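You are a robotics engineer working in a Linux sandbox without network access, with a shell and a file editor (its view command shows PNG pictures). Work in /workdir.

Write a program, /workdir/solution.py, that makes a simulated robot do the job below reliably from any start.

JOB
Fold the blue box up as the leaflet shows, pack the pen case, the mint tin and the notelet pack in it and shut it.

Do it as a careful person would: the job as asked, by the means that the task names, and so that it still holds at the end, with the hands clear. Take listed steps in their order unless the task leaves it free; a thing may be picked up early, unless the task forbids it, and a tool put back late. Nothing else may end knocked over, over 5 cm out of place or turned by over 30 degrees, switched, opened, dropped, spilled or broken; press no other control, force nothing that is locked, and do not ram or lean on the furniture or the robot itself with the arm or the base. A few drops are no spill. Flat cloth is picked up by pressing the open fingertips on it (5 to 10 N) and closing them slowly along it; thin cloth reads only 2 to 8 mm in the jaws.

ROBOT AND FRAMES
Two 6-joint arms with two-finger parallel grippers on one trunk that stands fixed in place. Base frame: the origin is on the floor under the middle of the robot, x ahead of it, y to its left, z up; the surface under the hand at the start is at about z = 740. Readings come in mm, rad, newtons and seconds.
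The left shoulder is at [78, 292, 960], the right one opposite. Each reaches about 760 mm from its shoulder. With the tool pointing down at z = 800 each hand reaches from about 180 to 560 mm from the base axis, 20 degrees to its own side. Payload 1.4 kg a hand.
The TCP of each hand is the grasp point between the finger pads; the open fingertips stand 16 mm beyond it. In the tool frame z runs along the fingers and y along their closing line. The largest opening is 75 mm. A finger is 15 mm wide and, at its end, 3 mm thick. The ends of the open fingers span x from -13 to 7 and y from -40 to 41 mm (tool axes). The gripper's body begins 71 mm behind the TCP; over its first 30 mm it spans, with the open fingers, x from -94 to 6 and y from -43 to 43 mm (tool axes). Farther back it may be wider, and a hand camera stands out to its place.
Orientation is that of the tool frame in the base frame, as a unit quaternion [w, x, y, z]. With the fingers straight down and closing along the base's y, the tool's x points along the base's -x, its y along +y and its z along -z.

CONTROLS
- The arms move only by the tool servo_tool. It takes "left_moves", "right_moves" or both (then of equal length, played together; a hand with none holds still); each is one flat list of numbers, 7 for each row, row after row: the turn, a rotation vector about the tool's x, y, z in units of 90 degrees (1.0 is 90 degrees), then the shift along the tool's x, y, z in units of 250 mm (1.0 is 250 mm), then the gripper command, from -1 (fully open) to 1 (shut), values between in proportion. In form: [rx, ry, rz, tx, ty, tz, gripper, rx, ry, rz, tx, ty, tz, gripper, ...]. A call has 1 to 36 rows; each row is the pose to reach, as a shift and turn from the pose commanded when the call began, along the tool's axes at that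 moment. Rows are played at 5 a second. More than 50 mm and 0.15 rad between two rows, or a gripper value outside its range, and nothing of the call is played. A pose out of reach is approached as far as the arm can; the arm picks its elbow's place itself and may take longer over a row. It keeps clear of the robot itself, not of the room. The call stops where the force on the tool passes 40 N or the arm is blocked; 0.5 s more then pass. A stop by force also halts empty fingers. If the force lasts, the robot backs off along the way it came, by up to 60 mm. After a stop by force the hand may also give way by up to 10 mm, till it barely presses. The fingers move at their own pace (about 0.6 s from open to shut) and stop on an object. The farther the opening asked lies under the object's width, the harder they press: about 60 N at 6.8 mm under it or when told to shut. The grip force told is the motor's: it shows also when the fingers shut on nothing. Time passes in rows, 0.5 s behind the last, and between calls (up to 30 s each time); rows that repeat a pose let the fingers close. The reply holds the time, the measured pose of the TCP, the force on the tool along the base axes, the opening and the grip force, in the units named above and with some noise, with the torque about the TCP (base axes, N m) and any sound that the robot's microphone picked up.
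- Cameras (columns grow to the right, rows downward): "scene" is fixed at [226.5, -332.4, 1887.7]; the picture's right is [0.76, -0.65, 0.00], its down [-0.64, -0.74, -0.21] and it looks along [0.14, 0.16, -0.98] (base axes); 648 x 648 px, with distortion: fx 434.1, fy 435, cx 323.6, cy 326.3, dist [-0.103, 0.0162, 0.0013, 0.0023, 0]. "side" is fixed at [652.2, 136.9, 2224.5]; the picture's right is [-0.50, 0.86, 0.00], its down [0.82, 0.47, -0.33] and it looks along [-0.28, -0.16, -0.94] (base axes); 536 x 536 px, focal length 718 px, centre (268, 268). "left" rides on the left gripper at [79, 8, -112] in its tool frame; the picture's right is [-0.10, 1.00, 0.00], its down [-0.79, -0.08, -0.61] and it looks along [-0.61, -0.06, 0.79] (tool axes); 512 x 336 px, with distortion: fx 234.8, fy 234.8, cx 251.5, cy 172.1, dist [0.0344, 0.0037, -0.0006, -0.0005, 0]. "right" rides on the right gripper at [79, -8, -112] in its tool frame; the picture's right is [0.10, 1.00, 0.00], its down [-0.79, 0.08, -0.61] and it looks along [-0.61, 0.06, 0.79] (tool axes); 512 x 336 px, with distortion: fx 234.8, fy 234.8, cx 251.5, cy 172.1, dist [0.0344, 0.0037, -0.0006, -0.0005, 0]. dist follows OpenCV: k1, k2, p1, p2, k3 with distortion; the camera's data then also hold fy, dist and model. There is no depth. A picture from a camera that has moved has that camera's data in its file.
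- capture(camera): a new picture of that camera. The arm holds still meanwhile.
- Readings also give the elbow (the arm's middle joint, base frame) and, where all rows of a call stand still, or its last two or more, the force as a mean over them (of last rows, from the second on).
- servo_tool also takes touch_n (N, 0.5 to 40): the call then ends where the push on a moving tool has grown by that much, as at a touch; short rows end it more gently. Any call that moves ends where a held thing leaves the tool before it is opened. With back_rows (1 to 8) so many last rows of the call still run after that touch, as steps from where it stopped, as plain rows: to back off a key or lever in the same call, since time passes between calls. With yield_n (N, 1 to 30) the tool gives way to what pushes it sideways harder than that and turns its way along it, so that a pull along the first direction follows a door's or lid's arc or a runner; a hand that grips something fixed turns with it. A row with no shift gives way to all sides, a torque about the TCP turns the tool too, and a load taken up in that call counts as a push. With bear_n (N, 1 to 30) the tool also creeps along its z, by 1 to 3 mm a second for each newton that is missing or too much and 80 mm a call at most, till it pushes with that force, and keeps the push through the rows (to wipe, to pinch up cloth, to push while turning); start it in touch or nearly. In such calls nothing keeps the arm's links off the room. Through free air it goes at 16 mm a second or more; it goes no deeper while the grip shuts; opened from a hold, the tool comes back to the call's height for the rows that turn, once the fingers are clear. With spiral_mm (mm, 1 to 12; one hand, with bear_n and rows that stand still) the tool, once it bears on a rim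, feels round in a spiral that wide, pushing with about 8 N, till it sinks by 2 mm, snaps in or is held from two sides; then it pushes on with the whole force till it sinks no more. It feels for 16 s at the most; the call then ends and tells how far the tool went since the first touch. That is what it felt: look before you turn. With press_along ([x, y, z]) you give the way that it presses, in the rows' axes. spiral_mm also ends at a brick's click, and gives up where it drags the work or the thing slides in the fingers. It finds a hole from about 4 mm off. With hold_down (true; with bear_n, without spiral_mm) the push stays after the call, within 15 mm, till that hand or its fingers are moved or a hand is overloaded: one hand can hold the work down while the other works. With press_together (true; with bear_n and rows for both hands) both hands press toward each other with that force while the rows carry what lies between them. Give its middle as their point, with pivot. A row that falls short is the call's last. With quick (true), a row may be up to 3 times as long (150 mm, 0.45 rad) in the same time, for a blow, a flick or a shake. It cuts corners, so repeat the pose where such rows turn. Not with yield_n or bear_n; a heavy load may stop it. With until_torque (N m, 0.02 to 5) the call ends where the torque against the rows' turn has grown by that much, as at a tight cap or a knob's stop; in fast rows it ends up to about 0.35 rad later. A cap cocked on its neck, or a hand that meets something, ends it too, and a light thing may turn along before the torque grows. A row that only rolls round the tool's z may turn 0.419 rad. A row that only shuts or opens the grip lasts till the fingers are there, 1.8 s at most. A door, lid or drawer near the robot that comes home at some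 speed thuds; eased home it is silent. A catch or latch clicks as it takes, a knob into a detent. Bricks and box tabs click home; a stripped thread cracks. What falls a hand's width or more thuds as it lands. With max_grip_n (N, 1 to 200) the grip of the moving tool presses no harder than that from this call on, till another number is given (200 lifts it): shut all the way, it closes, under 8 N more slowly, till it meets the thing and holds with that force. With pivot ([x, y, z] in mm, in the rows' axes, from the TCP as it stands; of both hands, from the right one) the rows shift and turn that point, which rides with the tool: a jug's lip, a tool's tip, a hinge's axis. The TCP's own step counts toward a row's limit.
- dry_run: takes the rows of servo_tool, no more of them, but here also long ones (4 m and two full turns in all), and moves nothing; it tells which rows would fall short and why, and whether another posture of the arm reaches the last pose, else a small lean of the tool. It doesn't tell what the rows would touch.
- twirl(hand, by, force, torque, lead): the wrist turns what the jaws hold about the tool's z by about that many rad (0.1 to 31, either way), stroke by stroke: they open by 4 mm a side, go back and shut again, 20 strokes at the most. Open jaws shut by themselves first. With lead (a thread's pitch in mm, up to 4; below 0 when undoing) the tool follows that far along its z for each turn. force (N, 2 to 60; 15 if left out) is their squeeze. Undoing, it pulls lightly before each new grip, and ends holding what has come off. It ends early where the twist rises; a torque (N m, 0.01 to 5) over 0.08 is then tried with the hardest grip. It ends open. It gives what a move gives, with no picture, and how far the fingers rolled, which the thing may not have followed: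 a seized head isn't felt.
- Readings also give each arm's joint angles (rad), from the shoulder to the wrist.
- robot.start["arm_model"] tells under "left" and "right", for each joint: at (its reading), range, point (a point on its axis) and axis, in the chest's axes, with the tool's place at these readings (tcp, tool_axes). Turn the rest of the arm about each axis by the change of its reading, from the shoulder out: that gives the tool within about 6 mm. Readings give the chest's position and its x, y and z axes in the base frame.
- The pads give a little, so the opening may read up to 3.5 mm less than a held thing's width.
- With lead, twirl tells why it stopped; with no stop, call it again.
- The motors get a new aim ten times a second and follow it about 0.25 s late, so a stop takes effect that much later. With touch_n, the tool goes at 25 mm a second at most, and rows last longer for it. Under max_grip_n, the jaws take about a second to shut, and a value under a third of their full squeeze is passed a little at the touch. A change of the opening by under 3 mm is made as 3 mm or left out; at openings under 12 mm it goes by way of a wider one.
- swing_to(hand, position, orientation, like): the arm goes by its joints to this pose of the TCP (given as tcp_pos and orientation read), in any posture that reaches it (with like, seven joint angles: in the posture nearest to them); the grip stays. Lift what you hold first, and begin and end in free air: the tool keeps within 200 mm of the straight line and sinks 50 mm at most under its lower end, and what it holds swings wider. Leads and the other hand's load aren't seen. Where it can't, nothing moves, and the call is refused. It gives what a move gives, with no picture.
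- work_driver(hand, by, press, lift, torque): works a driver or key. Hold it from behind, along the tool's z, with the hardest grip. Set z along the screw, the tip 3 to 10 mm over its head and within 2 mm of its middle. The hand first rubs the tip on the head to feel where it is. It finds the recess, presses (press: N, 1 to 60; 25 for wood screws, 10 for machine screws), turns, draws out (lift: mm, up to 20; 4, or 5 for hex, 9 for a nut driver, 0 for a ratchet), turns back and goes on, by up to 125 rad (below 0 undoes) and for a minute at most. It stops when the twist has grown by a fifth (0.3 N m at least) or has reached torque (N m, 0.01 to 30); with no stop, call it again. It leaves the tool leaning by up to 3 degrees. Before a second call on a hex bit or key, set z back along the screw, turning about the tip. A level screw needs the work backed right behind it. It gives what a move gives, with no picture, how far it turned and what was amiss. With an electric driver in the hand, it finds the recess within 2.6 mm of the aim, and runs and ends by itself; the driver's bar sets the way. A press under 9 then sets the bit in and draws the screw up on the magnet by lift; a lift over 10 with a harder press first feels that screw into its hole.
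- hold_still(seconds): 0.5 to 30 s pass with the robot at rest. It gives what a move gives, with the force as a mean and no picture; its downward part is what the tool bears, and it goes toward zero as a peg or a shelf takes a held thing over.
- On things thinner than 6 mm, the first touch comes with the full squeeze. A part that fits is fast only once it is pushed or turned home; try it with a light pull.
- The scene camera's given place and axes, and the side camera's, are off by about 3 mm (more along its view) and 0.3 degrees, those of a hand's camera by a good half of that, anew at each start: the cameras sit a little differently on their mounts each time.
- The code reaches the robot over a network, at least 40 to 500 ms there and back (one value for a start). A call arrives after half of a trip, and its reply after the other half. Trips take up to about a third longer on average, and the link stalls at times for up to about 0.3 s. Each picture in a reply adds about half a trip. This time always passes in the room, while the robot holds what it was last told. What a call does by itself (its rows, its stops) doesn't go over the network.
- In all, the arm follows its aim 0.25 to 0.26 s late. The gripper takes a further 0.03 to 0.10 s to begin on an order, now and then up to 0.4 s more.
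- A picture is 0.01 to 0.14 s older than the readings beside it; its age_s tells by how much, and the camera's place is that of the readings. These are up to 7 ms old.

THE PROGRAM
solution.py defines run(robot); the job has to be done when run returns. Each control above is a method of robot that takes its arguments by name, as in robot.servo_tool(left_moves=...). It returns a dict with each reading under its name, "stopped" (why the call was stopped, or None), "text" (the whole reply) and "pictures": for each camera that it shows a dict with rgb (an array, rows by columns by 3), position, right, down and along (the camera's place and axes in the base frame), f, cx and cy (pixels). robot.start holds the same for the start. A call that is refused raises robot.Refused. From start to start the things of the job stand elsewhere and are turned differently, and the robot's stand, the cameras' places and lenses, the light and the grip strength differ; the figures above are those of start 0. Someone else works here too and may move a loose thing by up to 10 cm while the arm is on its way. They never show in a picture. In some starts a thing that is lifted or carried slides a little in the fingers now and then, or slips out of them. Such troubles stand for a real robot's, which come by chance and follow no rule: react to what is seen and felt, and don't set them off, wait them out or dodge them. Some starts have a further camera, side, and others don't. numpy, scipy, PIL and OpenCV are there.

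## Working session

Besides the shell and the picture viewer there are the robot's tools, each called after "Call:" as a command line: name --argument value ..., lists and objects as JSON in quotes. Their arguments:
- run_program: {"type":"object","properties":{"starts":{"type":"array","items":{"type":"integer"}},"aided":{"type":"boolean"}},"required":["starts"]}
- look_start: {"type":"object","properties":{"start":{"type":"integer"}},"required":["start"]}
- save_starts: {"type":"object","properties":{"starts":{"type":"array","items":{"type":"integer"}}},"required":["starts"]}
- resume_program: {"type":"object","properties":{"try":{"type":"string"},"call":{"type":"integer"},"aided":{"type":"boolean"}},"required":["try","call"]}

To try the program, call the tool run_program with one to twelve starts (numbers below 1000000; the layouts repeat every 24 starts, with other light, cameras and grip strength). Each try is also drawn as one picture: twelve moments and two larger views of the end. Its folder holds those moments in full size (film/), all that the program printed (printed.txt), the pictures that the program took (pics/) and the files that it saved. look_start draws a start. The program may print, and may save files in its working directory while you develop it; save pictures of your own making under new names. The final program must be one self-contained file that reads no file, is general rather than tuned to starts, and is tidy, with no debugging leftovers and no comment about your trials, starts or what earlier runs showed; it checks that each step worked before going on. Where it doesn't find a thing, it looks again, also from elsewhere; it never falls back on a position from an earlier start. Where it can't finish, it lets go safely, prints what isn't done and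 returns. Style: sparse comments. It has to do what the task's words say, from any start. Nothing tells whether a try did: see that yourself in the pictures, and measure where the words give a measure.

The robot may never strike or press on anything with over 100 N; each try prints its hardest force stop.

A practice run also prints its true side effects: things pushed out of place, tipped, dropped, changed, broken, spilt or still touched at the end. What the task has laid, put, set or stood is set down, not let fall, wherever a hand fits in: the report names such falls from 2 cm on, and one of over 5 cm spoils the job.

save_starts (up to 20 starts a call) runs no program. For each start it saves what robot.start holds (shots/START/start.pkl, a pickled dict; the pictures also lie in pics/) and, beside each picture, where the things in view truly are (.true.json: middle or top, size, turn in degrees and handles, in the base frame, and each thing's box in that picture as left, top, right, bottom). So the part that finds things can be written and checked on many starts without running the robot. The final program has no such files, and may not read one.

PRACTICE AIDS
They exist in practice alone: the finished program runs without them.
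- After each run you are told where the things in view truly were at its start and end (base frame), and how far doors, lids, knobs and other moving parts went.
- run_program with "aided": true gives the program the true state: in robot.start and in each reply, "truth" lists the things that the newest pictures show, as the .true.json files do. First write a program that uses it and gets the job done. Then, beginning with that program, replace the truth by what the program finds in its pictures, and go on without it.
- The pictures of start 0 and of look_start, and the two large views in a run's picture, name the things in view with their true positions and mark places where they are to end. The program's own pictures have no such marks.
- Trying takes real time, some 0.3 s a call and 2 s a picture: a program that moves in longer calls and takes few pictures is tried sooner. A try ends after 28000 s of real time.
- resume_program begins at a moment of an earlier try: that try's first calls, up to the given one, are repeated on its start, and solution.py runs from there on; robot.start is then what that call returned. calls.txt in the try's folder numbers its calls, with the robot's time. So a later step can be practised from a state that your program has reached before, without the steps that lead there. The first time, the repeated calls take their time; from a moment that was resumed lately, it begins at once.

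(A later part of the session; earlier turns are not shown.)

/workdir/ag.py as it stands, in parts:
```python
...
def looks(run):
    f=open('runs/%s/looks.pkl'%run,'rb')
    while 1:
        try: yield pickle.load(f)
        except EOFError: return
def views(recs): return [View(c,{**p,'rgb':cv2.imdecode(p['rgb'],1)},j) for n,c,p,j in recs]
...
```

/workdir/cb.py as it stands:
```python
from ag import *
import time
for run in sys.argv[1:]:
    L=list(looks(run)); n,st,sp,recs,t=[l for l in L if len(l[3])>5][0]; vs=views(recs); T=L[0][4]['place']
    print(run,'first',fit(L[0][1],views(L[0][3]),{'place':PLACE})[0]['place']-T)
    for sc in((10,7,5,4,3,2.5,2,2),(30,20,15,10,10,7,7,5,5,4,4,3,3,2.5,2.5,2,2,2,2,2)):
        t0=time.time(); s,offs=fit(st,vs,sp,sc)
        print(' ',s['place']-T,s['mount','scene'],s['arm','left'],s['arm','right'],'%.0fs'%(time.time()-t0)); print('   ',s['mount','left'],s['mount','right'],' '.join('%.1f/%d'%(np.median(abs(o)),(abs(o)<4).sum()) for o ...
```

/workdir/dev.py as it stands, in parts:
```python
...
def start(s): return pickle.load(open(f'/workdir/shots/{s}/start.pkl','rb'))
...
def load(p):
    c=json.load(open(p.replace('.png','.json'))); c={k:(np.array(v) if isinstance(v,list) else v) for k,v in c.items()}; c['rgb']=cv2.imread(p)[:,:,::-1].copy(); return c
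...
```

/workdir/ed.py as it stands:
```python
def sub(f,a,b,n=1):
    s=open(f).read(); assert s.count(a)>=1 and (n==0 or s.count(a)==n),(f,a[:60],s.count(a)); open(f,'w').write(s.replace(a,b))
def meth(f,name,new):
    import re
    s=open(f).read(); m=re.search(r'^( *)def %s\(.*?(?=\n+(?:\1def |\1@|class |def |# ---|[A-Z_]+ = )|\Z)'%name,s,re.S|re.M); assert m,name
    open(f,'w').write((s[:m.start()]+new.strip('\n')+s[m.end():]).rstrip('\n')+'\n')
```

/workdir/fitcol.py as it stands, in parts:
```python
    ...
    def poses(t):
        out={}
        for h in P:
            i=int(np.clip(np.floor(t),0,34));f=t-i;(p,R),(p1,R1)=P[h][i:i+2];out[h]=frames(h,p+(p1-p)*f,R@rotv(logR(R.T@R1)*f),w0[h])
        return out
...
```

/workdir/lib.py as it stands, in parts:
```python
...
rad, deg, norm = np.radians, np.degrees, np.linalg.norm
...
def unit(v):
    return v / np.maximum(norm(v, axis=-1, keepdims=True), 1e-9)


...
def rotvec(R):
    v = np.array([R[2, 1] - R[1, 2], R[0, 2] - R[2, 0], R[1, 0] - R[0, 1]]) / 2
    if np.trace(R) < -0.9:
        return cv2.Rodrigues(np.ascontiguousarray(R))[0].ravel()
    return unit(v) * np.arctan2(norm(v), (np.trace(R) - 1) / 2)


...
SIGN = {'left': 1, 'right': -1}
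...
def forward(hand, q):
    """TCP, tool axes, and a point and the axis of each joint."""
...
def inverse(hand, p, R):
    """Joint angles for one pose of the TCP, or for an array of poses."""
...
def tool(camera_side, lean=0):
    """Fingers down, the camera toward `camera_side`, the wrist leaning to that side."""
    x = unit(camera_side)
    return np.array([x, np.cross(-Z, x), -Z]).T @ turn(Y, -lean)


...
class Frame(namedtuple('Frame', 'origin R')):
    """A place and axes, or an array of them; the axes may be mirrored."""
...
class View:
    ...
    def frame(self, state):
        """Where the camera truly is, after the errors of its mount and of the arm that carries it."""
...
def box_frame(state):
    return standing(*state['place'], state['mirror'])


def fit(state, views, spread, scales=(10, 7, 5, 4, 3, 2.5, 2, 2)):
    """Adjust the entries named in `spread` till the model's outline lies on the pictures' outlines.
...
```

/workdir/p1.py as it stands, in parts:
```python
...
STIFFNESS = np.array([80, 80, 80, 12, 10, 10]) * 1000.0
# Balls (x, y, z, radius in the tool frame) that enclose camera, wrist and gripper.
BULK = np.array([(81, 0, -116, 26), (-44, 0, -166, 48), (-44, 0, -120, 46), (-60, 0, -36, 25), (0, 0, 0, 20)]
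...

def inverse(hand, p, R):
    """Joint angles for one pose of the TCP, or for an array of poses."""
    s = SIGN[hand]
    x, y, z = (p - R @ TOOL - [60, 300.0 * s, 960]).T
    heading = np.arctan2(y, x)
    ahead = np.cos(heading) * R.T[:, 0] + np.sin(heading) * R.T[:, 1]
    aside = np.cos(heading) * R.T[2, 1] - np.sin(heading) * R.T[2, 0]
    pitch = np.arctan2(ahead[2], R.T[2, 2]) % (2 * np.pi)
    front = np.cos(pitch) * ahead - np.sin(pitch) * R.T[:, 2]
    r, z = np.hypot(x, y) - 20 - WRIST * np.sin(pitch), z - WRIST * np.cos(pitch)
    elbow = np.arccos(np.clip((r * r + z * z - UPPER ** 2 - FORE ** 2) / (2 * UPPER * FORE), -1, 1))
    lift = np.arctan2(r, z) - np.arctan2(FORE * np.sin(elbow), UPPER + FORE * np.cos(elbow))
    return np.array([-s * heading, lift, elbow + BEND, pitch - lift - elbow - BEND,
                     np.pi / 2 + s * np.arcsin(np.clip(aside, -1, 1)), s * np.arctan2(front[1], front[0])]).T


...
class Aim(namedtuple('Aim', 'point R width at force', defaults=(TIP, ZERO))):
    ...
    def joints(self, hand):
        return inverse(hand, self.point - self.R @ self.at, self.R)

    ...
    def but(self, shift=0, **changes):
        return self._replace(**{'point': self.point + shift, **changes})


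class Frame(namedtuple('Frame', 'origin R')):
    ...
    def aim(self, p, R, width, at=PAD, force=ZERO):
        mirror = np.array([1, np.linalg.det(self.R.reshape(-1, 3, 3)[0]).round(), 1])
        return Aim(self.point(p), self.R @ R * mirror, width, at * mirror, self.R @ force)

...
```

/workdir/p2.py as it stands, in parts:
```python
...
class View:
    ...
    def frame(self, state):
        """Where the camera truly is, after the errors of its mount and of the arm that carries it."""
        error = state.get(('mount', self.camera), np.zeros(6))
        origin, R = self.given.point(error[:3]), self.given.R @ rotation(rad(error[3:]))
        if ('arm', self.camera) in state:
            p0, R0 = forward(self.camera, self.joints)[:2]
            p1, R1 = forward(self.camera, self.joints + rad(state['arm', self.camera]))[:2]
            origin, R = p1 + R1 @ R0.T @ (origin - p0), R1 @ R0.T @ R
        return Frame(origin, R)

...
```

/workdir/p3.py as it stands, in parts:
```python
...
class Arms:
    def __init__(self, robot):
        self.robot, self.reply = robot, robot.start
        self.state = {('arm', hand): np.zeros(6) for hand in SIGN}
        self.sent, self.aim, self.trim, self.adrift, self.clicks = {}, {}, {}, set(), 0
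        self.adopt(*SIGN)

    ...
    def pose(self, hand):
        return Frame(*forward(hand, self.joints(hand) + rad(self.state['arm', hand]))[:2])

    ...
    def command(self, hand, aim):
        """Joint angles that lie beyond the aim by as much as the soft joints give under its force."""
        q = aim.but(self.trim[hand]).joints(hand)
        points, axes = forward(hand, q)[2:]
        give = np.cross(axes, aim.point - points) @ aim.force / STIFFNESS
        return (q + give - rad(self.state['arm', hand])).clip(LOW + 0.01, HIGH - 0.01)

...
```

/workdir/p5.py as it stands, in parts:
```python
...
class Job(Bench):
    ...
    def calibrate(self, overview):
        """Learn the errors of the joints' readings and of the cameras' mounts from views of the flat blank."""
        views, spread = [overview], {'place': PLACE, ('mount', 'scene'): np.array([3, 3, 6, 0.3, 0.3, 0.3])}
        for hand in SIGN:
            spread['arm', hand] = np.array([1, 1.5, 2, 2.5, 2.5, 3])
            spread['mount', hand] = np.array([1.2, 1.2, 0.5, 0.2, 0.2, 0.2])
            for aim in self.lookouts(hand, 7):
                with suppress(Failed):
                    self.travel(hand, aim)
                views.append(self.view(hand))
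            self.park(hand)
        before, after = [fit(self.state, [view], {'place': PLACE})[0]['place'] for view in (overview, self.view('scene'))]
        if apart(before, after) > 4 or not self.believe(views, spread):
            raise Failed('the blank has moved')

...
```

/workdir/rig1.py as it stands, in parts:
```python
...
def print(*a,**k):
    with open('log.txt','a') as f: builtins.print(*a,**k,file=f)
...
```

```bash
cd /workdir && cat > cb2.py <<'E'
from ag import *
# per-view 6-dof error with the box at its true place
out=[]
for d in sorted(glob.glob('runs/056_start*')):
    run=d[5:]; L=list(looks(run)); n,st,sp,recs,t=[l for l in L if len(l[3])>5][0]; vs=views(recs); T=L[0][4]['place']
    s,offs=fit(st,vs,sp); s0=dict(s); 
    for v in vs[1:]:
        h=v.camera; a,o=fit(s0,[v],{('mount',h):np.array([15,15,15,4,4,4.])},(15,10,7,5,4,3,2,2,1.5,1.5))
        f=v.frame(a); b=box_frame(a); bt=box_frame({**a,'place':T}); M=bt.R@b.R.T
        p=bt.origin+M@(f.origin-b.origin); R=M@f.R
        out.append((int(run[9:]),h,v.joints,tuple(v.given),p,R,(abs(o[0])<2).sum(),np.median(abs(o[0][abs(o[0])<4]))))
pickle.dump(out,open('/tmp/poses.pkl','wb'))
for o in out:
    if o[0]==19: print(o[1][0],deg(o[2]).round(),o[4]-o[3][0],deg(rotvec(o[5]@o[3][1].T)),o[6],round(o[7],1))
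for n in(4,12,19):
    S=pickle.load(open('shots/%d/start.pkl'%n,'rb')); print(S['chest position'],S['chest axes'][0],[forward(h,np.delete(S[h+'_joint angles'],2))[0]-S[h+'_tcp_pos'] for h in SIGN])
E
python3 cb2.py | sed 's/  */ /g'
```

```text
l [ 63. 22. 109. 54. 114. -78.] [-8.6 -1.6 -5.4] [-3.4 1.6 -0.2] 110 0.6
l [ 26. 37. 82. 58. 81. -72.] [-6. -1. -1.] [-3.5 -2.2 -0.8] 148 0.5
l [ 44. -33. 152. 35. 96. -57.] [-7.3 -4.7 1.7] [-3.4 -1. -1.7] 150 0.4
l [ 12. 9. 117. 62. 65. -41.] [-2.1 0.8 -3.6] [-3.2 -3.6 -0.3] 96 0.3
l [54. 49. 62. 62. 97. 46.] [-4.4 -0.9 1.6] [-2.9 -0.3 -0.8] 147 0.6
l [32. 29. 90. 47. 58. 68.] [-5.7 5.9 3.6] [-2.8 -2.1 -1.1] 156 0.5
l [ 48. 2. 127. 25. 98. 85.] [-6.1 0.2 11.8] [-2.2 -0.4 -1.1] 137 0.6
r [ 4. -12. 144. 47. 81. -78.] [14.9 3. -0.5] [-1.8 4.7 2.2] 136 0.6
r [ 4. 16. 100. 69. 114. -77.] [23.1 4.4 -1.5] [-0.9 6. 2.2] 110 0.4
r [ 50. -9. 127. 69. 114. -76.] [23. 1.3 -0.9] [-5.1 3.5 2.1] 159 0.5
r [ 63. 38. 76. 68. 116. 24.] [ 23.4 -11.7 7.3] [-6.1 2.1 2.5] 111 0.6
r [ -7. 24. 115. 66. 65. 90.] [13.2 8. -4. ] [-0.4 4.2 2.8] 160 0.6
r [ -5. -25. 147. 33. 66. 93.] [ 17.5 5.2 -12.4] [-2. 5.2 1.3] 169 0.6
r [ 45. 9. 135. 8. 68. 97.] [ 18.4 -2.3 -12.6] [-5.8 2.2 1.5] 138 0.6
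[-0.0, 0.1, 960.0] [1.0, -0.0002, 0.0] [array([-0.3, 0.3, -0. ]), array([ 0.2, -0.1, -0.2])]
[-0.1, -0.1, 959.9] [1.0, -0.0002, 0.0] [array([ 0. , -0.1, 0. ]), array([ 0.2, -0.4, -0.3])]
[-0.0, 0.4, 959.9] [1.0, -0.0002, 0.0] [array([-0.2, -0.3, 0.5]), array([-0.2, 0. , 0. ])]
```

```bash
cd /workdir && cat > cb3.py <<'E'
from ag import *
from scipy.optimize import minimize
out=pickle.load(open('/tmp/poses.pkl','rb'))
def feats(h,q,g):
    p,R,pts,ax=forward(h,q); c=g.origin+g.R[:,2]*220; F={}
    rot=lambda a,o:np.r_[np.cross(a,c-o)*rad(1),a]; tr=lambda a:np.r_[a,0,0,0]
    m=[(pts[1]+pts[2])/2,(pts[2]+pts[3])/2,pts[4],(pts[4]+p)/2]; w=[1.3,1.0,0.6,0.9]
    for i in range(6):
        F['off%d'%i]=rot(ax[i],pts[i]); F['gain%d'%i]=F['off%d'%i]*(q[i]-[.6,.2,2,.9,1.57,0][i]); F['*play%d'%i]=F['off%d'%i]
        if 0<i<5: F['grav%d'%i]=F['off%d'%i]*sum(-np.cross(ax[i],m[k]-pts[i])[2]*w[k]/100 for k in range(i-1,4))
    for k,n in enumerate('xyz'):
        F['base'+n]=tr(np.eye(3)[k]); F['cam_t.'+n]=tr(g.R[:,k]); F['cam_r.'+n]=rot(g.R[:,k],g.origin); F['*noise_t.'+n]=tr(g.R[:,k]); F['*noise_r.'+n]=rot(g.R[:,k],c)
        if k<2: F['tilt'+n]=rot(np.eye(3)[k],pts[0])
    for i in(1,2,3):
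        d=unit(pts[i+1]-pts[i]); F['len.%d'%i]=tr(d); F['twist.%d'%i]=rot(d,pts[i]); F['twist.b%d'%i]=rot(np.cross(d,ax[i]),pts[i])
    return F,c
D={}
for n,h,q,g,p,R,cnt,res in out:
    if res>0.8 or cnt<60: continue
    g=Frame(*g); F,c=feats(h,q,g); M=R@g.R.T; D.setdefault((n,h),[]).append((F,np.r_[p+M@(c-g.origin)-c,deg(rotvec(M))]))
names=list(F); groups=sorted({k.split('.')[0] for k in names}); print(sum(map(len,D.values())),len(out))
KS=[];YS=[]
for key,v in D.items():
    y=np.concatenate([a[1] for a in v]); K={g:0 for g in groups}
    for k in names:
        f=np.concatenate([a[0][k] for a in v]); k2=np.outer(f,f)
        K[k.split('.')[0]]=K[k.split('.')[0]]+(k2*np.kron(np.eye(len(v)),np.ones((6,6))) if k[0]=='*' else k2)
    KS.append(np.array([K[g] for g in groups])); YS.append(y)
def nll(x):
    s=np.exp(2*x); t=0; gr=0
    for K,y in zip(KS,YS):
        C=np.tensordot(s,K,1); Ci=np.linalg.inv(C); a=Ci@y; t+=y@a+np.linalg.slogdet(C)[1]; gr=gr+np.einsum('kij,ij->k',K,Ci-np.outer(a,a))*2*s
    return t/2,gr/2
r=minimize(nll,np.zeros(len(groups))-0.5,jac=True,bounds=[(-5,3)]*len(groups)); print(r.fun,{g:round(float(np.exp(x)),2) for g,x in zip(groups,r.x) if x>-3.5})
E
OPENBLAS_NUM_THREADS=1 python3 cb3.py
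```

```text
165 168
3525.9818367191756 {'*noise_r': 14.65, '*noise_t': 0.05, '*play0': 3.44, '*play1': 0.69, '*play3': 2.88, 'basex': 20.09, 'basey': 20.09, 'basez': 0.35, 'gain0': 20.09, 'gain1': 20.09, 'gain2': 18.8, 'gain3': 0.11, 'grav3': 9.91, 'len': 20.09, 'off0': 3.94, 'off2': 7.96, 'off5': 20.09}
```

```bash
cd /workdir && sed -i "s/T=L\[0\]\[4\]\['place'\]/T=t['place']/" cb.py cb2.py && python3 cb2.py >/dev/null && OPENBLAS_NUM_THREADS=1 python3 cb3.py
```

```text
165 168
536.3205694386678 {'*noise_r': 0.33, '*noise_t': 1.03, 'basex': 10.5, 'basey': 2.54, 'basez': 0.05, 'cam_r': 0.16, 'cam_t': 1.39, 'gain4': 0.03, 'grav1': 0.04, 'grav2': 0.07, 'grav3': 0.45, 'grav4': 0.59, 'off0': 0.39, 'off1': 0.18, 'off2': 0.28, 'off3': 2.12, 'off4': 1.08, 'off5': 2.32, 'tilty': 0.64}
```

```bash
cd /workdir && cat >> cb3.py <<'E'
s=dict(zip(groups,np.exp(2*r.x))); show=[k for k in names if '.' not in k and k[0]!='*' and s[k]>0.02]; print(show); np.set_printoptions(precision=1)
for (key,v),K,y in zip(D.items(),KS,YS):
    a=np.linalg.solve(np.tensordot(np.exp(2*r.x),K,1),y)
    print(key[0],key[1][0],' '.join('%.1f'%(s[k]*np.concatenate([b[0][k] for b in v])@a) for k in show),end='\n' if key[1]=='right' else '  |  ')
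E
OPENBLAS_NUM_THREADS=1 python3 cb3.py | tail -13
```

```text
['off0', 'off1', 'off2', 'off3', 'grav3', 'off4', 'grav4', 'off5', 'basex', 'basey', 'tilty']
0 l -0.2 0.1 0.1 0.5 0.5 -0.5 0.4 0.5 3.1 0.6 -0.6  |  0 r -0.1 0.0 0.1 -0.9 0.6 -0.3 0.7 0.9 -1.6 -0.2 -0.7
1 l -0.1 0.1 -0.1 -0.5 0.6 0.7 1.0 0.5 -3.2 -1.7 -0.5  |  1 r 0.1 0.1 0.2 2.2 0.5 0.9 0.4 -1.8 12.3 1.2 -0.4
12 l -0.5 -0.1 -0.2 -3.7 0.2 -1.3 0.5 0.5 -18.2 2.2 -0.6  |  12 r 0.2 0.0 0.1 2.2 0.5 1.3 0.3 2.2 7.9 -0.3 -1.0
15 l 0.4 -0.1 0.0 -2.6 0.2 0.7 0.5 -0.1 -13.1 1.5 -1.1  |  15 r -0.0 0.1 0.0 -1.0 0.2 0.9 0.6 2.2 -4.0 1.4 -0.5
19 l -0.5 -0.1 -0.3 -2.1 0.4 -2.3 0.6 -1.3 -11.9 3.5 -0.4  |  19 r 0.2 0.0 0.3 4.8 0.5 1.2 0.9 -2.0 25.9 3.2 -0.1
2 l -0.5 0.1 0.0 2.9 0.3 -0.9 0.6 -0.1 13.0 0.4 -0.5  |  2 r -0.2 -0.0 -0.0 0.5 0.4 -0.2 0.3 1.9 0.5 -2.0 -0.5
20 l 0.3 0.0 -0.1 -0.7 0.4 0.1 0.3 0.7 -1.8 2.4 -0.6  |  20 r -0.2 -0.1 0.0 -0.8 0.4 -0.5 0.3 -0.2 -3.0 0.6 -0.2
3 l -0.3 0.1 0.1 -0.9 0.2 -0.8 -0.1 -2.0 -3.7 -0.1 -0.8  |  3 r -1.0 0.1 0.0 -0.2 0.1 -3.1 0.4 4.0 0.9 -6.1 -0.8
4 l -0.4 0.1 0.2 3.4 0.3 -0.8 0.2 3.6 15.8 3.6 -0.8  |  4 r -0.5 0.1 0.1 3.7 0.5 -0.7 0.4 -7.1 18.0 2.2 -0.3
6 l -0.1 0.0 -0.0 1.6 0.3 0.0 0.2 -0.1 7.1 -1.3 -0.3  |  6 r 0.4 0.0 -0.1 -1.7 0.3 0.6 0.3 -1.5 -7.7 1.4 -0.5
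8 l -0.0 0.0 -0.2 -0.5 0.4 0.2 0.6 0.1 -4.1 -0.6 -0.4  |  8 r -0.2 0.1 0.2 0.6 0.3 -0.6 0.1 -2.5 6.4 0.1 -0.7
9 l 0.3 0.0 0.0 0.3 0.4 0.8 0.4 2.0 2.4 1.4 -0.9  |  9 r -0.1 0.1 0.1 2.0 0.2 0.4 0.1 -2.7 10.9 5.3 -0.5
```

```bash
cd /workdir && cat > cb4.py <<'E'
from ag import *
from scipy.optimize import minimize
out=pickle.load(open('/tmp/poses.pkl','rb'))
Q0={(n,h):np.delete(pickle.load(open('shots/%d/start.pkl'%n,'rb'))[h+'_joint angles'],2) for n,h in {o[:2] for o in out}}
def study(ref,means,drop=()):
    D={}
    for n,h,q,g,p1,R1,cnt,res in out:
        if res>0.8 or cnt<60: continue
        g=Frame(*g); p,R,pts,ax=forward(h,q); c=g.origin+g.R[:,2]*220; F={}; G={}
        pr,_,ptr,axr=forward(h,Q0[n,h] if ref is None else inverse(h,np.array(ref)*[1,SIGN[h],1],tool(-X)))
        rot=lambda a,o:np.r_[np.cross(a,c-o)*rad(1),a]; tr=lambda a:np.r_[a,0,0,0]
        for i in range(6):
            f=rot(ax[i],pts[i]); F['off%d'%i]=f-tr(np.cross(axr[i],pr-ptr[i])*rad(1)); G['off%d'%i]=f; F['*play%d'%i]=f
            G['g%d'%i]=F['g%d'%i]=f*-np.cross(ax[i],p+R@[-30,0,-90]-pts[i])[2]/100
        for k,m in enumerate('xyz'):
            G['base'+m]=F['base'+m]=tr(np.eye(3)[k]); G['ct'+m]=F['cam_t.'+m]=tr(g.R[:,k]); G['cr'+m]=F['cam_r.'+m]=rot(g.R[:,k],g.origin); F['*noise_t.'+m]=tr(g.R[:,k]); F['*noise_r.'+m]=rot(g.R[:,k],c)
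        M=R1@g.R.T; D.setdefault((n,h),[]).append((F,np.r_[p1+M@(c-g.origin)-c,deg(rotvec(M))],np.array([G[k] for k in means]).T))
    names=[k for k in F if k not in drop]; groups=sorted({k.split('.')[0] for k in names}); S=[]
    for v in D.values():
        K=dict.fromkeys(groups,0)
        for k in names:
            f=np.concatenate([a[0][k] for a in v]); k2=np.outer(f,f); K[k.split('.')[0]]+=k2*np.kron(np.eye(len(v)),np.ones((6,6))) if k[0]=='*' else k2
        S.append((np.array([K[g] for g in groups]),np.concatenate([a[1] for a in v]),np.concatenate([a[2] for a in v])))
    def nll(x):
        s=np.exp(2*x); t=gr=0; Ci=[np.linalg.inv(np.tensordot(s,K,1)) for K,y,A in S]
        nll.b=np.linalg.solve(sum(A.T@C@A for (K,y,A),C in zip(S,Ci)),sum(A.T@C@y for (K,y,A),C in zip(S,Ci)))
        for (K,y,A),C in zip(S,Ci):
            y=y-A@nll.b; a=C@y; t+=y@a-np.linalg.slogdet(C)[1]; gr=gr+np.einsum('kij,ij->k',K,C-np.outer(a,a))*2*s
        return t/2,gr/2
    r=minimize(nll,np.zeros(len(groups))-0.5,jac=True,bounds=[(-5,3)]*len(groups)); print(ref,round(r.fun),*['%s %.2f'%(g,np.exp(x)) for g,x in zip(groups,r.x) if x>-2.5],'| MEAN',*['%s %.2f'%a for a in zip(means,nll.b)])
m=['g3','g4','basex','basez','off3']
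for ref in(None,(400,200,800),(350,100,800),(400,300,800)): study(ref,m)
study((400,200,800),m+['g1','g2','g5','crx','cry','ctz']); study((400,200,800),['g3','g4'])
E
OPENBLAS_NUM_THREADS=1 python3 cb4.py
```

```text
None 542 *noise_r 0.36 *noise_t 1.16 *play1 0.16 *play4 0.09 basex 1.97 basey 4.50 basez 0.11 cam_r 0.19 cam_t 1.37 g0 0.61 g4 0.23 off0 0.36 off1 0.14 off2 0.15 off3 2.39 off4 1.04 off5 2.32 | MEAN g3 0.55 g4 0.12 basex 1.62 basez 1.20 off3 0.24
(400, 200, 800) 520 *noise_r 0.36 *noise_t 1.15 *play1 0.16 basex 0.95 basey 3.12 basez 0.32 cam_r 0.18 cam_t 1.34 g0 0.61 g4 0.27 off0 0.37 off1 0.12 off2 0.37 off3 2.35 off4 1.05 off5 2.32 | MEAN g3 0.57 g4 0.13 basex 3.68 basez 0.86 off3 0.71
(350, 100, 800) 550 *noise_r 0.36 *noise_t 1.15 *play1 0.16 basex 2.02 basey 5.63 basez 0.66 cam_r 0.19 cam_t 1.33 g0 0.61 g4 0.27 off0 0.37 off1 0.10 off2 0.44 off3 2.28 off4 1.04 off5 2.32 | MEAN g3 0.55 g4 0.13 basex 2.87 basez 1.12 off3 0.48
(400, 300, 800) 503 *noise_r 0.36 *noise_t 1.13 *play1 0.17 basex 0.76 basey 1.56 cam_r 0.18 cam_t 1.35 g0 0.61 g4 0.27 off0 0.37 off1 0.13 off2 0.33 off3 2.33 off4 1.05 off5 2.32 | MEAN g3 0.56 g4 0.15 basex 1.46 basez 1.11 off3 0.23
(400, 200, 800) 489 *noise_r 0.36 *noise_t 1.20 *play1 0.11 basex 0.86 basey 3.06 basez 0.78 cam_r 0.12 cam_t 1.32 g0 0.61 g4 0.33 off0 0.37 off1 0.19 off2 0.37 off3 2.30 off4 1.05 off5 2.30 | MEAN g3 0.29 g4 -0.07 basex 4.12 basez 2.48 off3 0.24 g1 0.07 g2 0.15 g5 0.38 crx -0.23 cry 0.09 ctz -0.89
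(400, 200, 800) 532 *noise_r 0.36 *noise_t 1.15 *play1 0.17 basex 1.12 basey 3.42 basez 1.13 cam_r 0.21 cam_t 1.37 g0 0.61 g4 0.26 off0 0.37 off1 0.20 off2 0.48 off3 2.25 off4 1.05 off5 2.32 | MEAN g3 0.46 g4 0.01
```

```bash
cd /workdir && python3 - <<'E'
from ed import *
sub('p1.py','''def inverse(hand, p, R):''','''def misreading(hand, q, error):
    """What the joints stand beyond their readings: a fixed error, and the sag under the gripper's weight."""
    p, R, points, axes = forward(hand, q)
    return rad(error[:6] - SAG * np.cross(axes, p + R @ [-30, 0, -90] - points)[:, 2])


def true_pose(hand, q, error):
    """The tool's frame, given the errors of the six joints and of the place of the arm's base."""
    p, R = forward(hand, q + misreading(hand, q, error))[:2]
    return Frame(p + error[6:], R)


def inverse(hand, p, R):''')
sub('p1.py',"# Balls (x","SAG = np.array([0, 0.7, 1.5, 3, 0, 3]) / 1000\n# Balls (x")
sub('p2.py',"p1, R1 = forward(self.camera, self.joints + rad(state['arm', self.camera]))[:2]","p1, R1 = true_pose(self.camera, self.joints, state['arm', self.camera])")
sub('p3.py',"np.zeros(6) for hand in SIGN","np.zeros(9) for hand in SIGN")
sub('p3.py',"return Frame(*forward(hand, self.joints(hand) + rad(self.state['arm', hand]))[:2])","return true_pose(hand, self.joints(hand), self.state['arm', hand])")
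sub('p3.py',"        q = aim.but(self.trim[hand]).joints(hand)\n","        error = self.state['arm', hand]\n        q = aim.but(self.trim[hand] - error[6:]).joints(hand)\n")
sub('p3.py',"(q + give - rad(self.state['arm', hand]))","(q + give - misreading(hand, q, error))")
sub('p5.py',"np.array([1, 1.5, 2, 2.5, 2.5, 3])","np.array([0.5, 0.4, 0.5, 3, 1.5, 3, 14, 5, 2])")
sub('p5.py',"np.array([1.2, 1.2, 0.5, 0.2, 0.2, 0.2])","np.array([1.3, 1.3, 1, 0.2, 0.2, 0.2])")
E
./mk.sh ''; cat > cb.py <<'E'
from ag import *
S0=lib.SAG.copy()
for d in sorted(glob.glob('runs/056_start*')):
    run=d[5:]; L=list(looks(run)); n,st,sp,recs,t=[l for l in L if len(l[3])>5][0]; vs=views(recs); T=t['place']; line=[]
    for h in SIGN: st['arm',h]=np.zeros(9); sp['arm',h]=np.array([0.5, 0.4, 0.5, 3, 1.5, 3, 14, 5, 2]); sp['mount',h]=np.array([1.3,1.3,1,.2,.2,.2])
    for sag in(0*S0,np.array([0,0,0,5.5,1.3,0])/1000,S0):
        lib.SAG=sag; s,offs=fit(st,vs,sp,(20,15,10,7,5,4,3,2.5,2,2)); o=abs(np.concatenate(offs)); line.append('%.2f'%np.mean(o[o<5]))
    print(run[9:],*line,s['place']-T,*[np.r_[s['arm',h][3:],s['mount',h][2]] for h in SIGN])
E
python3 cb.py | sed 's/  */ /g'
```

```text
0 0.85 0.77 0.74 [-6. -1.1 0.1] [ 0.5 -0.5 0.6 -1.3 1.3 1.3 -1.5] [-1. -0.1 0.7 -5.5 0.2 1. -1.9]
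1 0.85 0.78 0.77 [ 1.9 0.6 -0.1] [-1.6 0.9 0.9 -1.9 -0.4 2.4 -2.1] [ 2.2 0.9 -1.6 15.8 2.1 0.2 -2.1]
12 0.82 0.88 0.82 [-0.2 -2.2 -0. ] [ -3.8 -1.5 0.4 -18.8 2. 2.3 -0.3] [ 2.1 1.5 1.7 6.9 1.6 4.5 -0.6]
15 0.86 0.93 0.86 [ 5.8 -2.1 -0. ] [-2.9 0.7 -0.2 -3.8 2. 3.3 -1.7] [-1. 1.1 2.2 2.8 -0.5 1.5 1.2]
19 0.76 0.77 0.75 [ 0.7 -4.7 -0.2] [ -2.6 -2.2 -1.3 -10.9 1.6 3.1 1.7] [ 4.4 1. -2.2 26.3 -0.5 -1.1 1.1]
2 0.77 0.77 0.75 [ 2.6 -1.6 -0.3] [ 2.9 -0.9 -0.3 18.5 0.1 -2.2 -3.7] [ 0.6 -0.2 2. 2.6 -3.3 2. -0.3]
20 0.85 0.83 0.81 [ 0.7 -1.7 0.1] [-1.1 0.2 0.5 -1. -0.9 2. -0. ] [-1.2 -0.2 -0.2 -1.8 -0.7 1.1 -0.8]
3 1.07 1.09 1.05 [-2.6 5.1 0.1] [-1. -0.8 -2.1 -5.9 4.5 3.9 1.9] [-0.7 -3.1 4.2 0.2 -5.5 5.2 0.1]
4 0.87 0.80 0.78 [-2.2 -2.2 0.3] [ 3.4 -0.8 3.7 14.9 1.4 2.3 -0.3] [ 3.8 -0.5 -7.3 17.2 -0.2 -3.2 -1.6]
6 0.78 0.78 0.74 [-4.7 -1.3 -0.1] [ 1.6 0. -0.3 2.7 -1.3 0.6 0.8] [ -1.9 0.6 -1.8 -13.3 1.5 2.1 1.2]
8 0.86 0.85 0.81 [-0.1 1.4 0. ] [-0.9 0.2 -0.1 -4.5 0.9 0.8 0.5] [ 1. -0.4 -2.5 7.8 2. 2. 1.8]
9 0.85 0.86 0.80 [-4.3 1.3 -0.2] [ 0.7 0.8 1.8 -1.8 -0. 2.5 -2.1] [ 2.2 0.6 -2.8 6.9 3.7 -0.3 0.7]
```

```bash
cd /workdir && ls && wc -l p1.py p2.py p3.py p4.py p5.py dv.py && cat p1.py
```

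```text
ag.py
aid.py
b.sh
bak
cal.pkl
cal.py
cal2.py
cal3.py
cal4.py
cb.py
cb2.py
cb3.py
cb4.py
core.py
dev.py
dv.py
ed.py
ev.py
fing.py
fit2.py
fitcol.py
flat.py
geo.py
hk.py
it.py
kid.py
kin0.py
l.sh
l0.py
lg.sh
lib.py
lib0.py
lt.sh
mj.py
mk.sh
mock.py
mos.py
old
ov.py
p1.py
p2.py
p3.py
p4.py
p5.py
pics
q1.py
q2.py
q3.py
q4.py
rig1.py
runs
s1.py
s2.py
sh.py
shots
sm.sh
solution.py
stack.npy
stack.py
start0
t1.py
t2.py
t3.py
tab.py
v
x1.py
  181 p1.py
  275 p2.py
  211 p3.py
  245 p4.py
  436 p5.py
  145 dv.py
 1493 total
import re
from collections import namedtuple
from contextlib import suppress
from functools import partial
from itertools import product

import cv2
import numpy as np
from scipy.ndimage import map_coordinates
from scipy.spatial import cKDTree
from scipy.spatial.transform import Rotation

rad, deg, norm = np.radians, np.degrees, np.linalg.norm
X, Y, Z = np.eye(3)
ZERO = np.zeros(3)
TABLE = 740.0


class Failed(Exception):
    pass


def unit(v):
    return v / np.maximum(norm(v, axis=-1, keepdims=True), 1e-9)


def rotation(vector):
    return cv2.Rodrigues(np.array(vector, float))[0]


def turn(axis, degrees):
    return rotation(axis * rad(degrees))


def rotvec(R):
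    v = np.array([R[2, 1] - R[1, 2], R[0, 2] - R[2, 0], R[1, 0] - R[0, 1]]) / 2
    if np.trace(R) < -0.9:
        return cv2.Rodrigues(np.ascontiguousarray(R))[0].ravel()
    return unit(v) * np.arctan2(norm(v), (np.trace(R) - 1) / 2)


# ---------------------------------------------------------------- arms

SIGN = {'left': 1, 'right': -1}
OTHER = {'left': 'right', 'right': 'left'}
LOW = np.array([-2.583, -0.87, 0.49, -1.536, 0.035, -2.059])
HIGH = np.array([3.019, 2.059, 3.054, 1.536, 3.107, 2.059])
UPPER, FORE, BEND, WRIST = 264.0, 252.24, 0.24017, 74.0
TOOL = np.array([44.0, 0, 166.3])
TIP, PAD = np.array([0, 0, 16.0]), np.array([6, 0, 16.0])
STIFFNESS = np.array([80, 80, 80, 12, 10, 10]) * 1000.0
SAG = np.array([0, 0.7, 1.5, 3, 0, 3]) / 1000
# Balls (x, y, z, radius in the tool frame) that enclose camera, wrist and gripper.
BULK = np.array([(81, 0, -116, 26), (-44, 0, -166, 48), (-44, 0, -120, 46), (-60, 0, -36, 25), (0, 0, 0, 20)]
                + [(x, y, -85, 22) for x in (-90, 0) for y in (-43, 43)])
WRIST_MOTOR = 22 * np.eye(len(BULK))[1]


def forward(hand, q):
    """TCP, tool axes, and a point and the axis of each joint."""
    s = SIGN[hand]
    heading = rotation(-s * q[0] * Z)
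    across = heading[:, 1]
    base = np.array([60, 300.0 * s, 960])
    shoulder = base + 20 * heading[:, 0]
    elbow = shoulder + UPPER * heading @ rotation(q[1] * Y) @ Z
    wrist = elbow + FORE * heading @ rotation((q[1] + q[2] - BEND) * Y) @ Z
    link = heading @ rotation((q[1] + q[2] + q[3]) * Y)
    centre = wrist + WRIST * link[:, 2]
    R = link @ rotation(-s * (q[4] - np.pi / 2) * X) @ rotation(-s * q[5] * Z)
    points = np.array([base, shoulder, elbow, wrist, centre, centre])
    axes = np.array([-s * Z, across, across, across, -s * link[:, 0], -s * R[:, 2]])
    return centre + R @ TOOL, R, points, axes


def misreading(hand, q, error):
    """What the joints stand beyond their readings: a fixed error, and the sag under the gripper's weight."""
    p, R, points, axes = forward(hand, q)
    return rad(error[:6] - SAG * np.cross(axes, p + R @ [-30, 0, -90] - points)[:, 2])


def true_pose(hand, q, error):
    """The tool's frame, given the errors of the six joints and of the place of the arm's base."""
    p, R = forward(hand, q + misreading(hand, q, error))[:2]
    return Frame(p + error[6:], R)


def inverse(hand, p, R):
    """Joint angles for one pose of the TCP, or for an array of poses."""
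    s = SIGN[hand]
    x, y, z = (p - R @ TOOL - [60, 300.0 * s, 960]).T
    heading = np.arctan2(y, x)
    ahead = np.cos(heading) * R.T[:, 0] + np.sin(heading) * R.T[:, 1]
    aside = np.cos(heading) * R.T[2, 1] - np.sin(heading) * R.T[2, 0]
    pitch = np.arctan2(ahead[2], R.T[2, 2]) % (2 * np.pi)
    front = np.cos(pitch) * ahead - np.sin(pitch) * R.T[:, 2]
    r, z = np.hypot(x, y) - 20 - WRIST * np.sin(pitch), z - WRIST * np.cos(pitch)
    elbow = np.arccos(np.clip((r * r + z * z - UPPER ** 2 - FORE ** 2) / (2 * UPPER * FORE), -1, 1))
    lift = np.arctan2(r, z) - np.arctan2(FORE * np.sin(elbow), UPPER + FORE * np.cos(elbow))
    return np.array([-s * heading, lift, elbow + BEND, pitch - lift - elbow - BEND,
                     np.pi / 2 + s * np.arcsin(np.clip(aside, -1, 1)), s * np.arctan2(front[1], front[0])]).T


def stride(hand, qa, qb):
    """The step between two postures, in rows."""
    (pa, Ra, *_), (pb, Rb, *_) = forward(hand, qa), forward(hand, qb)
    return max(norm(pb - pa) / 35, norm(rotvec(Ra.T @ Rb)) / 0.125)


def margin(q):
    return deg(np.minimum((q - LOW) * [1, 1, 0.5, 1, 1, 1], HIGH - q).min(-1))


def shelf_gap(centres):
    d = np.stack([centres[..., 0] - 160, abs(centres[..., 1]) - 435, abs(centres[..., 2] - 841) - 21], -1)
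    return (norm(np.maximum(d, 0), axis=-1) - BULK[:, 3]).min(-1)


def tool(camera_side, lean=0):
    """Fingers down, the camera toward `camera_side`, the wrist leaning to that side."""
    x = unit(camera_side)
    return np.array([x, np.cross(-Z, x), -Z]).T @ turn(Y, -lean)


class Aim(namedtuple('Aim', 'point R width at force', defaults=(TIP, ZERO))):
    """The tool's point `at` is to lie at `point` and push there with `force`."""

    def joints(self, hand):
        return inverse(hand, self.point - self.R @ self.at, self.R)

    def bulk(self):
        return self.point[..., None, :] + (BULK[:, :3] - self.at) @ self.R.swapaxes(-1, -2)

    def ease(self, hand):
        """Room to spare: degrees at the joints' stops, or half the millimetres to the shelf and the table."""
        bulk = self.bulk()
        height = (bulk[..., :3, 2] - BULK[:3, 3]).min(-1) - TABLE
        return np.minimum(margin(self.joints(hand)), np.minimum(shelf_gap(bulk), height) / 2)

    def toward(self, other, t):
        mixed = [a + (b - a) * t for a, b in zip(self, other)]
        return Aim(*mixed)._replace(R=self.R @ rotation(rotvec(self.R.T @ other.R) * t))

    def within_reach(self, hand):
        aim = self
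        for _ in range(12):
            q = aim.joints(hand)
            _, R, points, _ = forward(hand, q.clip(LOW + 0.05, HIGH - 0.05))
            aim = aim.but((points[0] - points[1]) / 2) if q[2] < LOW[2] + 0.2 else aim.but(R=R)
        return aim

    def but(self, shift=0, **changes):
        return self._replace(**{'point': self.point + shift, **changes})


class Frame(namedtuple('Frame', 'origin R')):
    """A place and axes, or an array of them; the axes may be mirrored."""

    def point(self, p):
        return self.origin + np.asarray(p, float) @ self.R.swapaxes(-1, -2)

    def local(self, p):
        return (p - self.origin) @ self.R

    def aim(self, p, R, width, at=PAD, force=ZERO):
        mirror = np.array([1, np.linalg.det(self.R.reshape(-1, 3, 3)[0]).round(), 1])
        return Aim(self.point(p), self.R @ R * mirror, width, at * mirror, self.R @ force)

    def child(self, p, R):
        return Frame(self.point(p), self.R @ R)

    def hinged(self, pivot, axis, degrees):
        T = turn(axis, degrees)
        return self.child(pivot - T @ pivot, T)


HOME = Frame(ZERO, np.eye(3))


def stacked(frames):
    return Frame(*map(np.array, zip(*frames)))
```

```bash
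cd /workdir && cat p3.py
```

```text
# ---------------------------------------------------------------- moving

class Arms:
    def __init__(self, robot):
        self.robot, self.reply = robot, robot.start
        self.state = {('arm', hand): np.zeros(9) for hand in SIGN}
        self.sent, self.aim, self.trim, self.adrift, self.clicks = {}, {}, {}, set(), 0
        self.adopt(*SIGN)

    def joints(self, hand):
        return np.delete(self.reply[hand + '_joint angles'], 2)

    def width(self, hand):
        return self.reply[hand + '_gripper_width']

    def pose(self, hand):
        return true_pose(hand, self.joints(hand), self.state['arm', hand])

    def lag(self, hand):
        return self.pose(hand).point(self.aim[hand].at) - self.aim[hand].point

    def adopt(self, *hands):
        for hand in hands:
            width = self.aim[hand].width if hand in self.aim else self.width(hand)
            self.sent[hand], self.trim[hand] = self.joints(hand), ZERO
            self.aim[hand] = self.pose(hand).aim(TIP, np.eye(3), width, TIP)
            self.adrift.add(hand)

    def anchor(self, hand):
        """Rows count from the commanded pose, which a stop leaves only roughly known: name it outright."""
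        if hand in self.adrift:
            p, R = forward(hand, self.sent[hand])[:2]
            with suppress(self.robot.Refused):
                self.heed(self.robot.swing_to(hand=hand, position=p.tolist(), like=np.insert(self.sent[hand], 2, 0).tolist(),
                                              orientation=np.roll(Rotation.from_matrix(R).as_quat(), 1).tolist()))
                self.adrift.remove(hand)

    def heed(self, reply):
        self.reply = reply
        if reply['stopped']:
            self.adopt(*SIGN)
            raise Failed(reply['stopped'])

    def settle(self, hand):
        """Make up, from now on, for what the joints' friction has left of the last move."""
        self.trim[hand] = (self.trim[hand] - 0.8 * self.lag(hand)).clip(-8, 8)

    def command(self, hand, aim):
        """Joint angles that lie beyond the aim by as much as the soft joints give under its force."""
        error = self.state['arm', hand]
        q = aim.but(self.trim[hand] - error[6:]).joints(hand)
        points, axes = forward(hand, q)[2:]
        give = np.cross(axes, aim.point - points) @ aim.force / STIFFNESS
        return (q + give - misreading(hand, q, error)).clip(LOW + 0.01, HIGH - 0.01)

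    def rows(self, paths, step, swing):
        rows, now = [], {hand: self.aim[hand] for hand in paths}
        for k in range(max(map(len, paths.values()))):
            goal = {hand: path[min(k, len(path) - 1)] for hand, path in paths.items()}
            count = 1
            for hand, b in goal.items():
                a = now[hand]
                q = [self.command(hand, a.toward(b, t)) for t in np.linspace(0, 1, 5)]
                count = max(count, *[4 * stride(hand, *pair) for pair in zip(q, q[1:])],
                            norm(b.point - a.point - a.R @ (b.at - a.at)) / step, deg(norm(rotvec(a.R.T @ b.R))) / swing)
            count = int(np.ceil(count))
            rows += [{hand: now[hand].toward(goal[hand], i / count) for hand in paths} for i in range(1, count + 1)]
            now = goal
        return rows

    def play(self, rows, options):
        moves = {}
        for hand in rows[0]:
            start, flat = Frame(*forward(hand, self.sent[hand])[:2]), []
            for row in rows:
                last, q = self.sent[hand], self.command(hand, row[hand])
                self.aim[hand], self.sent[hand] = row[hand], last + (q - last) / max(stride(hand, last, q) / 1.1, 1)
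                p, R = forward(hand, self.sent[hand])[:2]
                grip = np.clip(1 - row[hand].width / 37.5, -1, 1)
                flat += [*rotvec(start.R.T @ R) / (np.pi / 2), *start.local(p) / 250, grip]
            moves[hand + '_moves'] = [float(value) for value in flat]
        self.reply = self.robot.servo_tool(**moves, **options)
        self.clicks += self.reply['text'].count('click')

    def move(self, paths, step=35, swing=8, rest=0, carrying=False, **options):
        """Play {hand: [Aim, ...]}. Card that slips off a finger does not end it, unless it is being carried."""
        rows = self.rows(paths, step, swing)
        rows += rows[-1:] * rest
        if min(margin(aim.joints(hand)) for row in rows for hand, aim in row.items()) < -6:
            raise Failed('a pose is out of reach')
        while rows:
            self.play(rows[:36], options)
            stopped, text, meant = self.reply['stopped'], self.reply['text'], dict(self.aim)
            short = [float(mm) for mm in re.findall(r'short by ([\d.]+)', text)]
            if not stopped and max(short, default=0) < 12:
                self.adrift.update(paths if short else ())
                rows = rows[36:]
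                continue
            self.adopt(*(SIGN if stopped else paths))
            if carrying or 'left the tool' not in text:
                raise Failed(stopped or 'the arm fell short')
            rows = [{**meant, **row} for row in rows[int(re.search(r'row (\d+)', text)[1]) - 1:] or rows[-1:]]
            rows[:1] = self.rows({hand: [aim] for hand, aim in rows[0].items()}, step, swing)

    def go(self, hand, *aims, **options):
        self.move({hand: aims}, **options)

    def wait(self, seconds):
        self.heed(self.robot.hold_still(seconds=seconds))

    def route(self, hand, aim, obstacles, balls=BULK):
        """A way by the joints, raised where the fingertips would sink or the balls would touch an obstacle."""
        now, way, heights = self.aim[hand], [], []
        qa, qb = now.joints(hand), aim.joints(hand)
        for t in np.linspace(0, 1, int(max(abs(qb - qa).max() / 0.22, norm(aim.point - now.point) / 55)) + 2)[1:-1]:
            between, pose = now.toward(aim, t), Frame(*forward(hand, qa + (qb - qa) * t)[:2])
            way.append(between.but(R=pose.R, point=pose.point(between.at)))
            x, y, z = (obstacles[:, None] - pose.point(balls[:, :3])).T
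            reach = (balls[:, 3:] + 12) ** 2 - x * x - y * y
            lift = (z + np.sqrt(reach.clip(0)))[reach > 0].max(initial=-np.inf)
            heights.append(max(between.point[2], way[-1].point[2] + lift))
        self.trim[hand] = ZERO
        return [a.but(Z * (max(heights[max(k - 1, 0):k + 2]) - a.point[2])).within_reach(hand)
                for k, a in enumerate(way)] + [aim]

    def view(self, camera):
        picture = self.robot.capture(camera=camera)['pictures'][camera]
        return View(camera, picture, self.joints(camera) if camera in SIGN else None)


# ---------------------------------------------------------------- poses, on one box or on an array of them

# Places in a cross-section are complex numbers, y + iz.
FRONT, BACK, WALL, LID = -91.6 + 1.5j, 91.6 + 1.5j, 48, 173.1
FORE_FINGER, HIND_FINGER = 1, -1
SHUT = dict.fromkeys(list(PANELS)[1:], 90)
SLOTS = {'pen case': (0, 42, 0), 'mint tin': (-42, -28, 90), 'notelet pack': (42, -28, 90)}
GRASPS = list(product((0, 12, -12), (0, 15, -15, 28, -30, 42, -42)))
Fold = namedtuple('Fold', 'panel ways start end away grip')


def arc(degrees):
    return np.exp(1j * rad(degrees))


def tip(frame, place, tilt=0, width=0, finger=0, push=0, lean=15, x=10):
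    """One fingertip, or the middle of both, in a cross-section; the jaws close in that plane."""
    return frame.aim([x, place.real, place.imag], turn(X, tilt) @ tool(X, lean), width,
                     PAD + finger * width / 2 * Y, np.array([0, push.real, push.imag]))


def side_crease(s, camera, v, box):
    return box.child([s * 96.5, v, 0], np.array([camera * Y, -s * X, Z]).T)


def top_crease(box):
    return box.child([0, -145, 0], np.eye(3))


def on_side(crease, lean, box, angle=90, away=0):
    return tip(crease(box), 1.5j - (14 + away) * arc(-angle), 90 - angle, push=-4j * (angle > 125), lean=lean)


def on_ear(s, e, flip, lean, box, angle, away=0):
    along = turn(Z, s * e * angle) @ (e * Y)
    return box.aim([s * 97.5, e * 88.3, 24 + away] + along * (36 + 6 * flip), tool(along * flip, lean), 0)


def on_front(box, away=0):
    return tip(box, complex(-88.2, 22 + away))


def on_wing(s, lean, angles, box, angle, away=0):
    R = np.array([-s * X, -s * Z, -Y]).T @ turn(Y, -lean)
    return panel(box, ('wing', s), {**angles, ('wing', s): angle}).aim([s * 110, 278 + away, 1.5], R, 0)


def on_lid(back, lid, place):
    return BACK + WALL * arc(back) + place * arc(back + lid)


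def on_flap(x, lean, angles, box, angle, away=0):
    """The lid is drawn down as the flap turns, which keeps the forearm off the tray."""
    back, lid = [np.interp(angle, (75, 135), (angles[name], low)) for name, low in (('back', 26), ('lid', -3))]
    return tip(box, on_lid(back, lid, LID + (12 + away) * arc(angle)), back + lid + angle - 90, lean=lean, x=x)


def under_lid(box, back, lid, place, tilt, width=0, force=0):
    return tip(box, on_lid(back, lid, place - 1.5j), tilt, width, HIND_FINGER, 1j * force * arc(back + lid))


def astride(box, lid, flap, on_top, below, push=0):
    """One finger on the lid and one on its flap, so far from the crease between them."""
    hind, fore = on_lid(90, lid, LID - on_top - 1.5j), on_lid(90, lid, LID + (below - 1.5j) * arc(flap))
    return tip(box, hind, np.angle(hind - fore, deg=True), abs(hind - fore), HIND_FINGER, push, x=-20)


def on_item(tilt, lean, flip, item, away=0):
    return item.aim([0, 0, 5 + abs(tilt) / 3 + (lean / 22) ** 2 + away], turn(Z, flip) @ turn(X, tilt) @ tool(X, lean), 0, TIP)


def balls_of(name):
    length, width = ITEMS[name][0]
    return np.array([(x * (length - width) / 2, 0, 0, 0.65 * width) for x in np.linspace(-1, 1, 4)])


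def stages(fold, box, pose):
    return ([pose(box, angle, fold.away) for angle in (fold.start, 85)]
            + [pose(box, angle) for angle in np.linspace(fold.start, fold.end, 5)])
```

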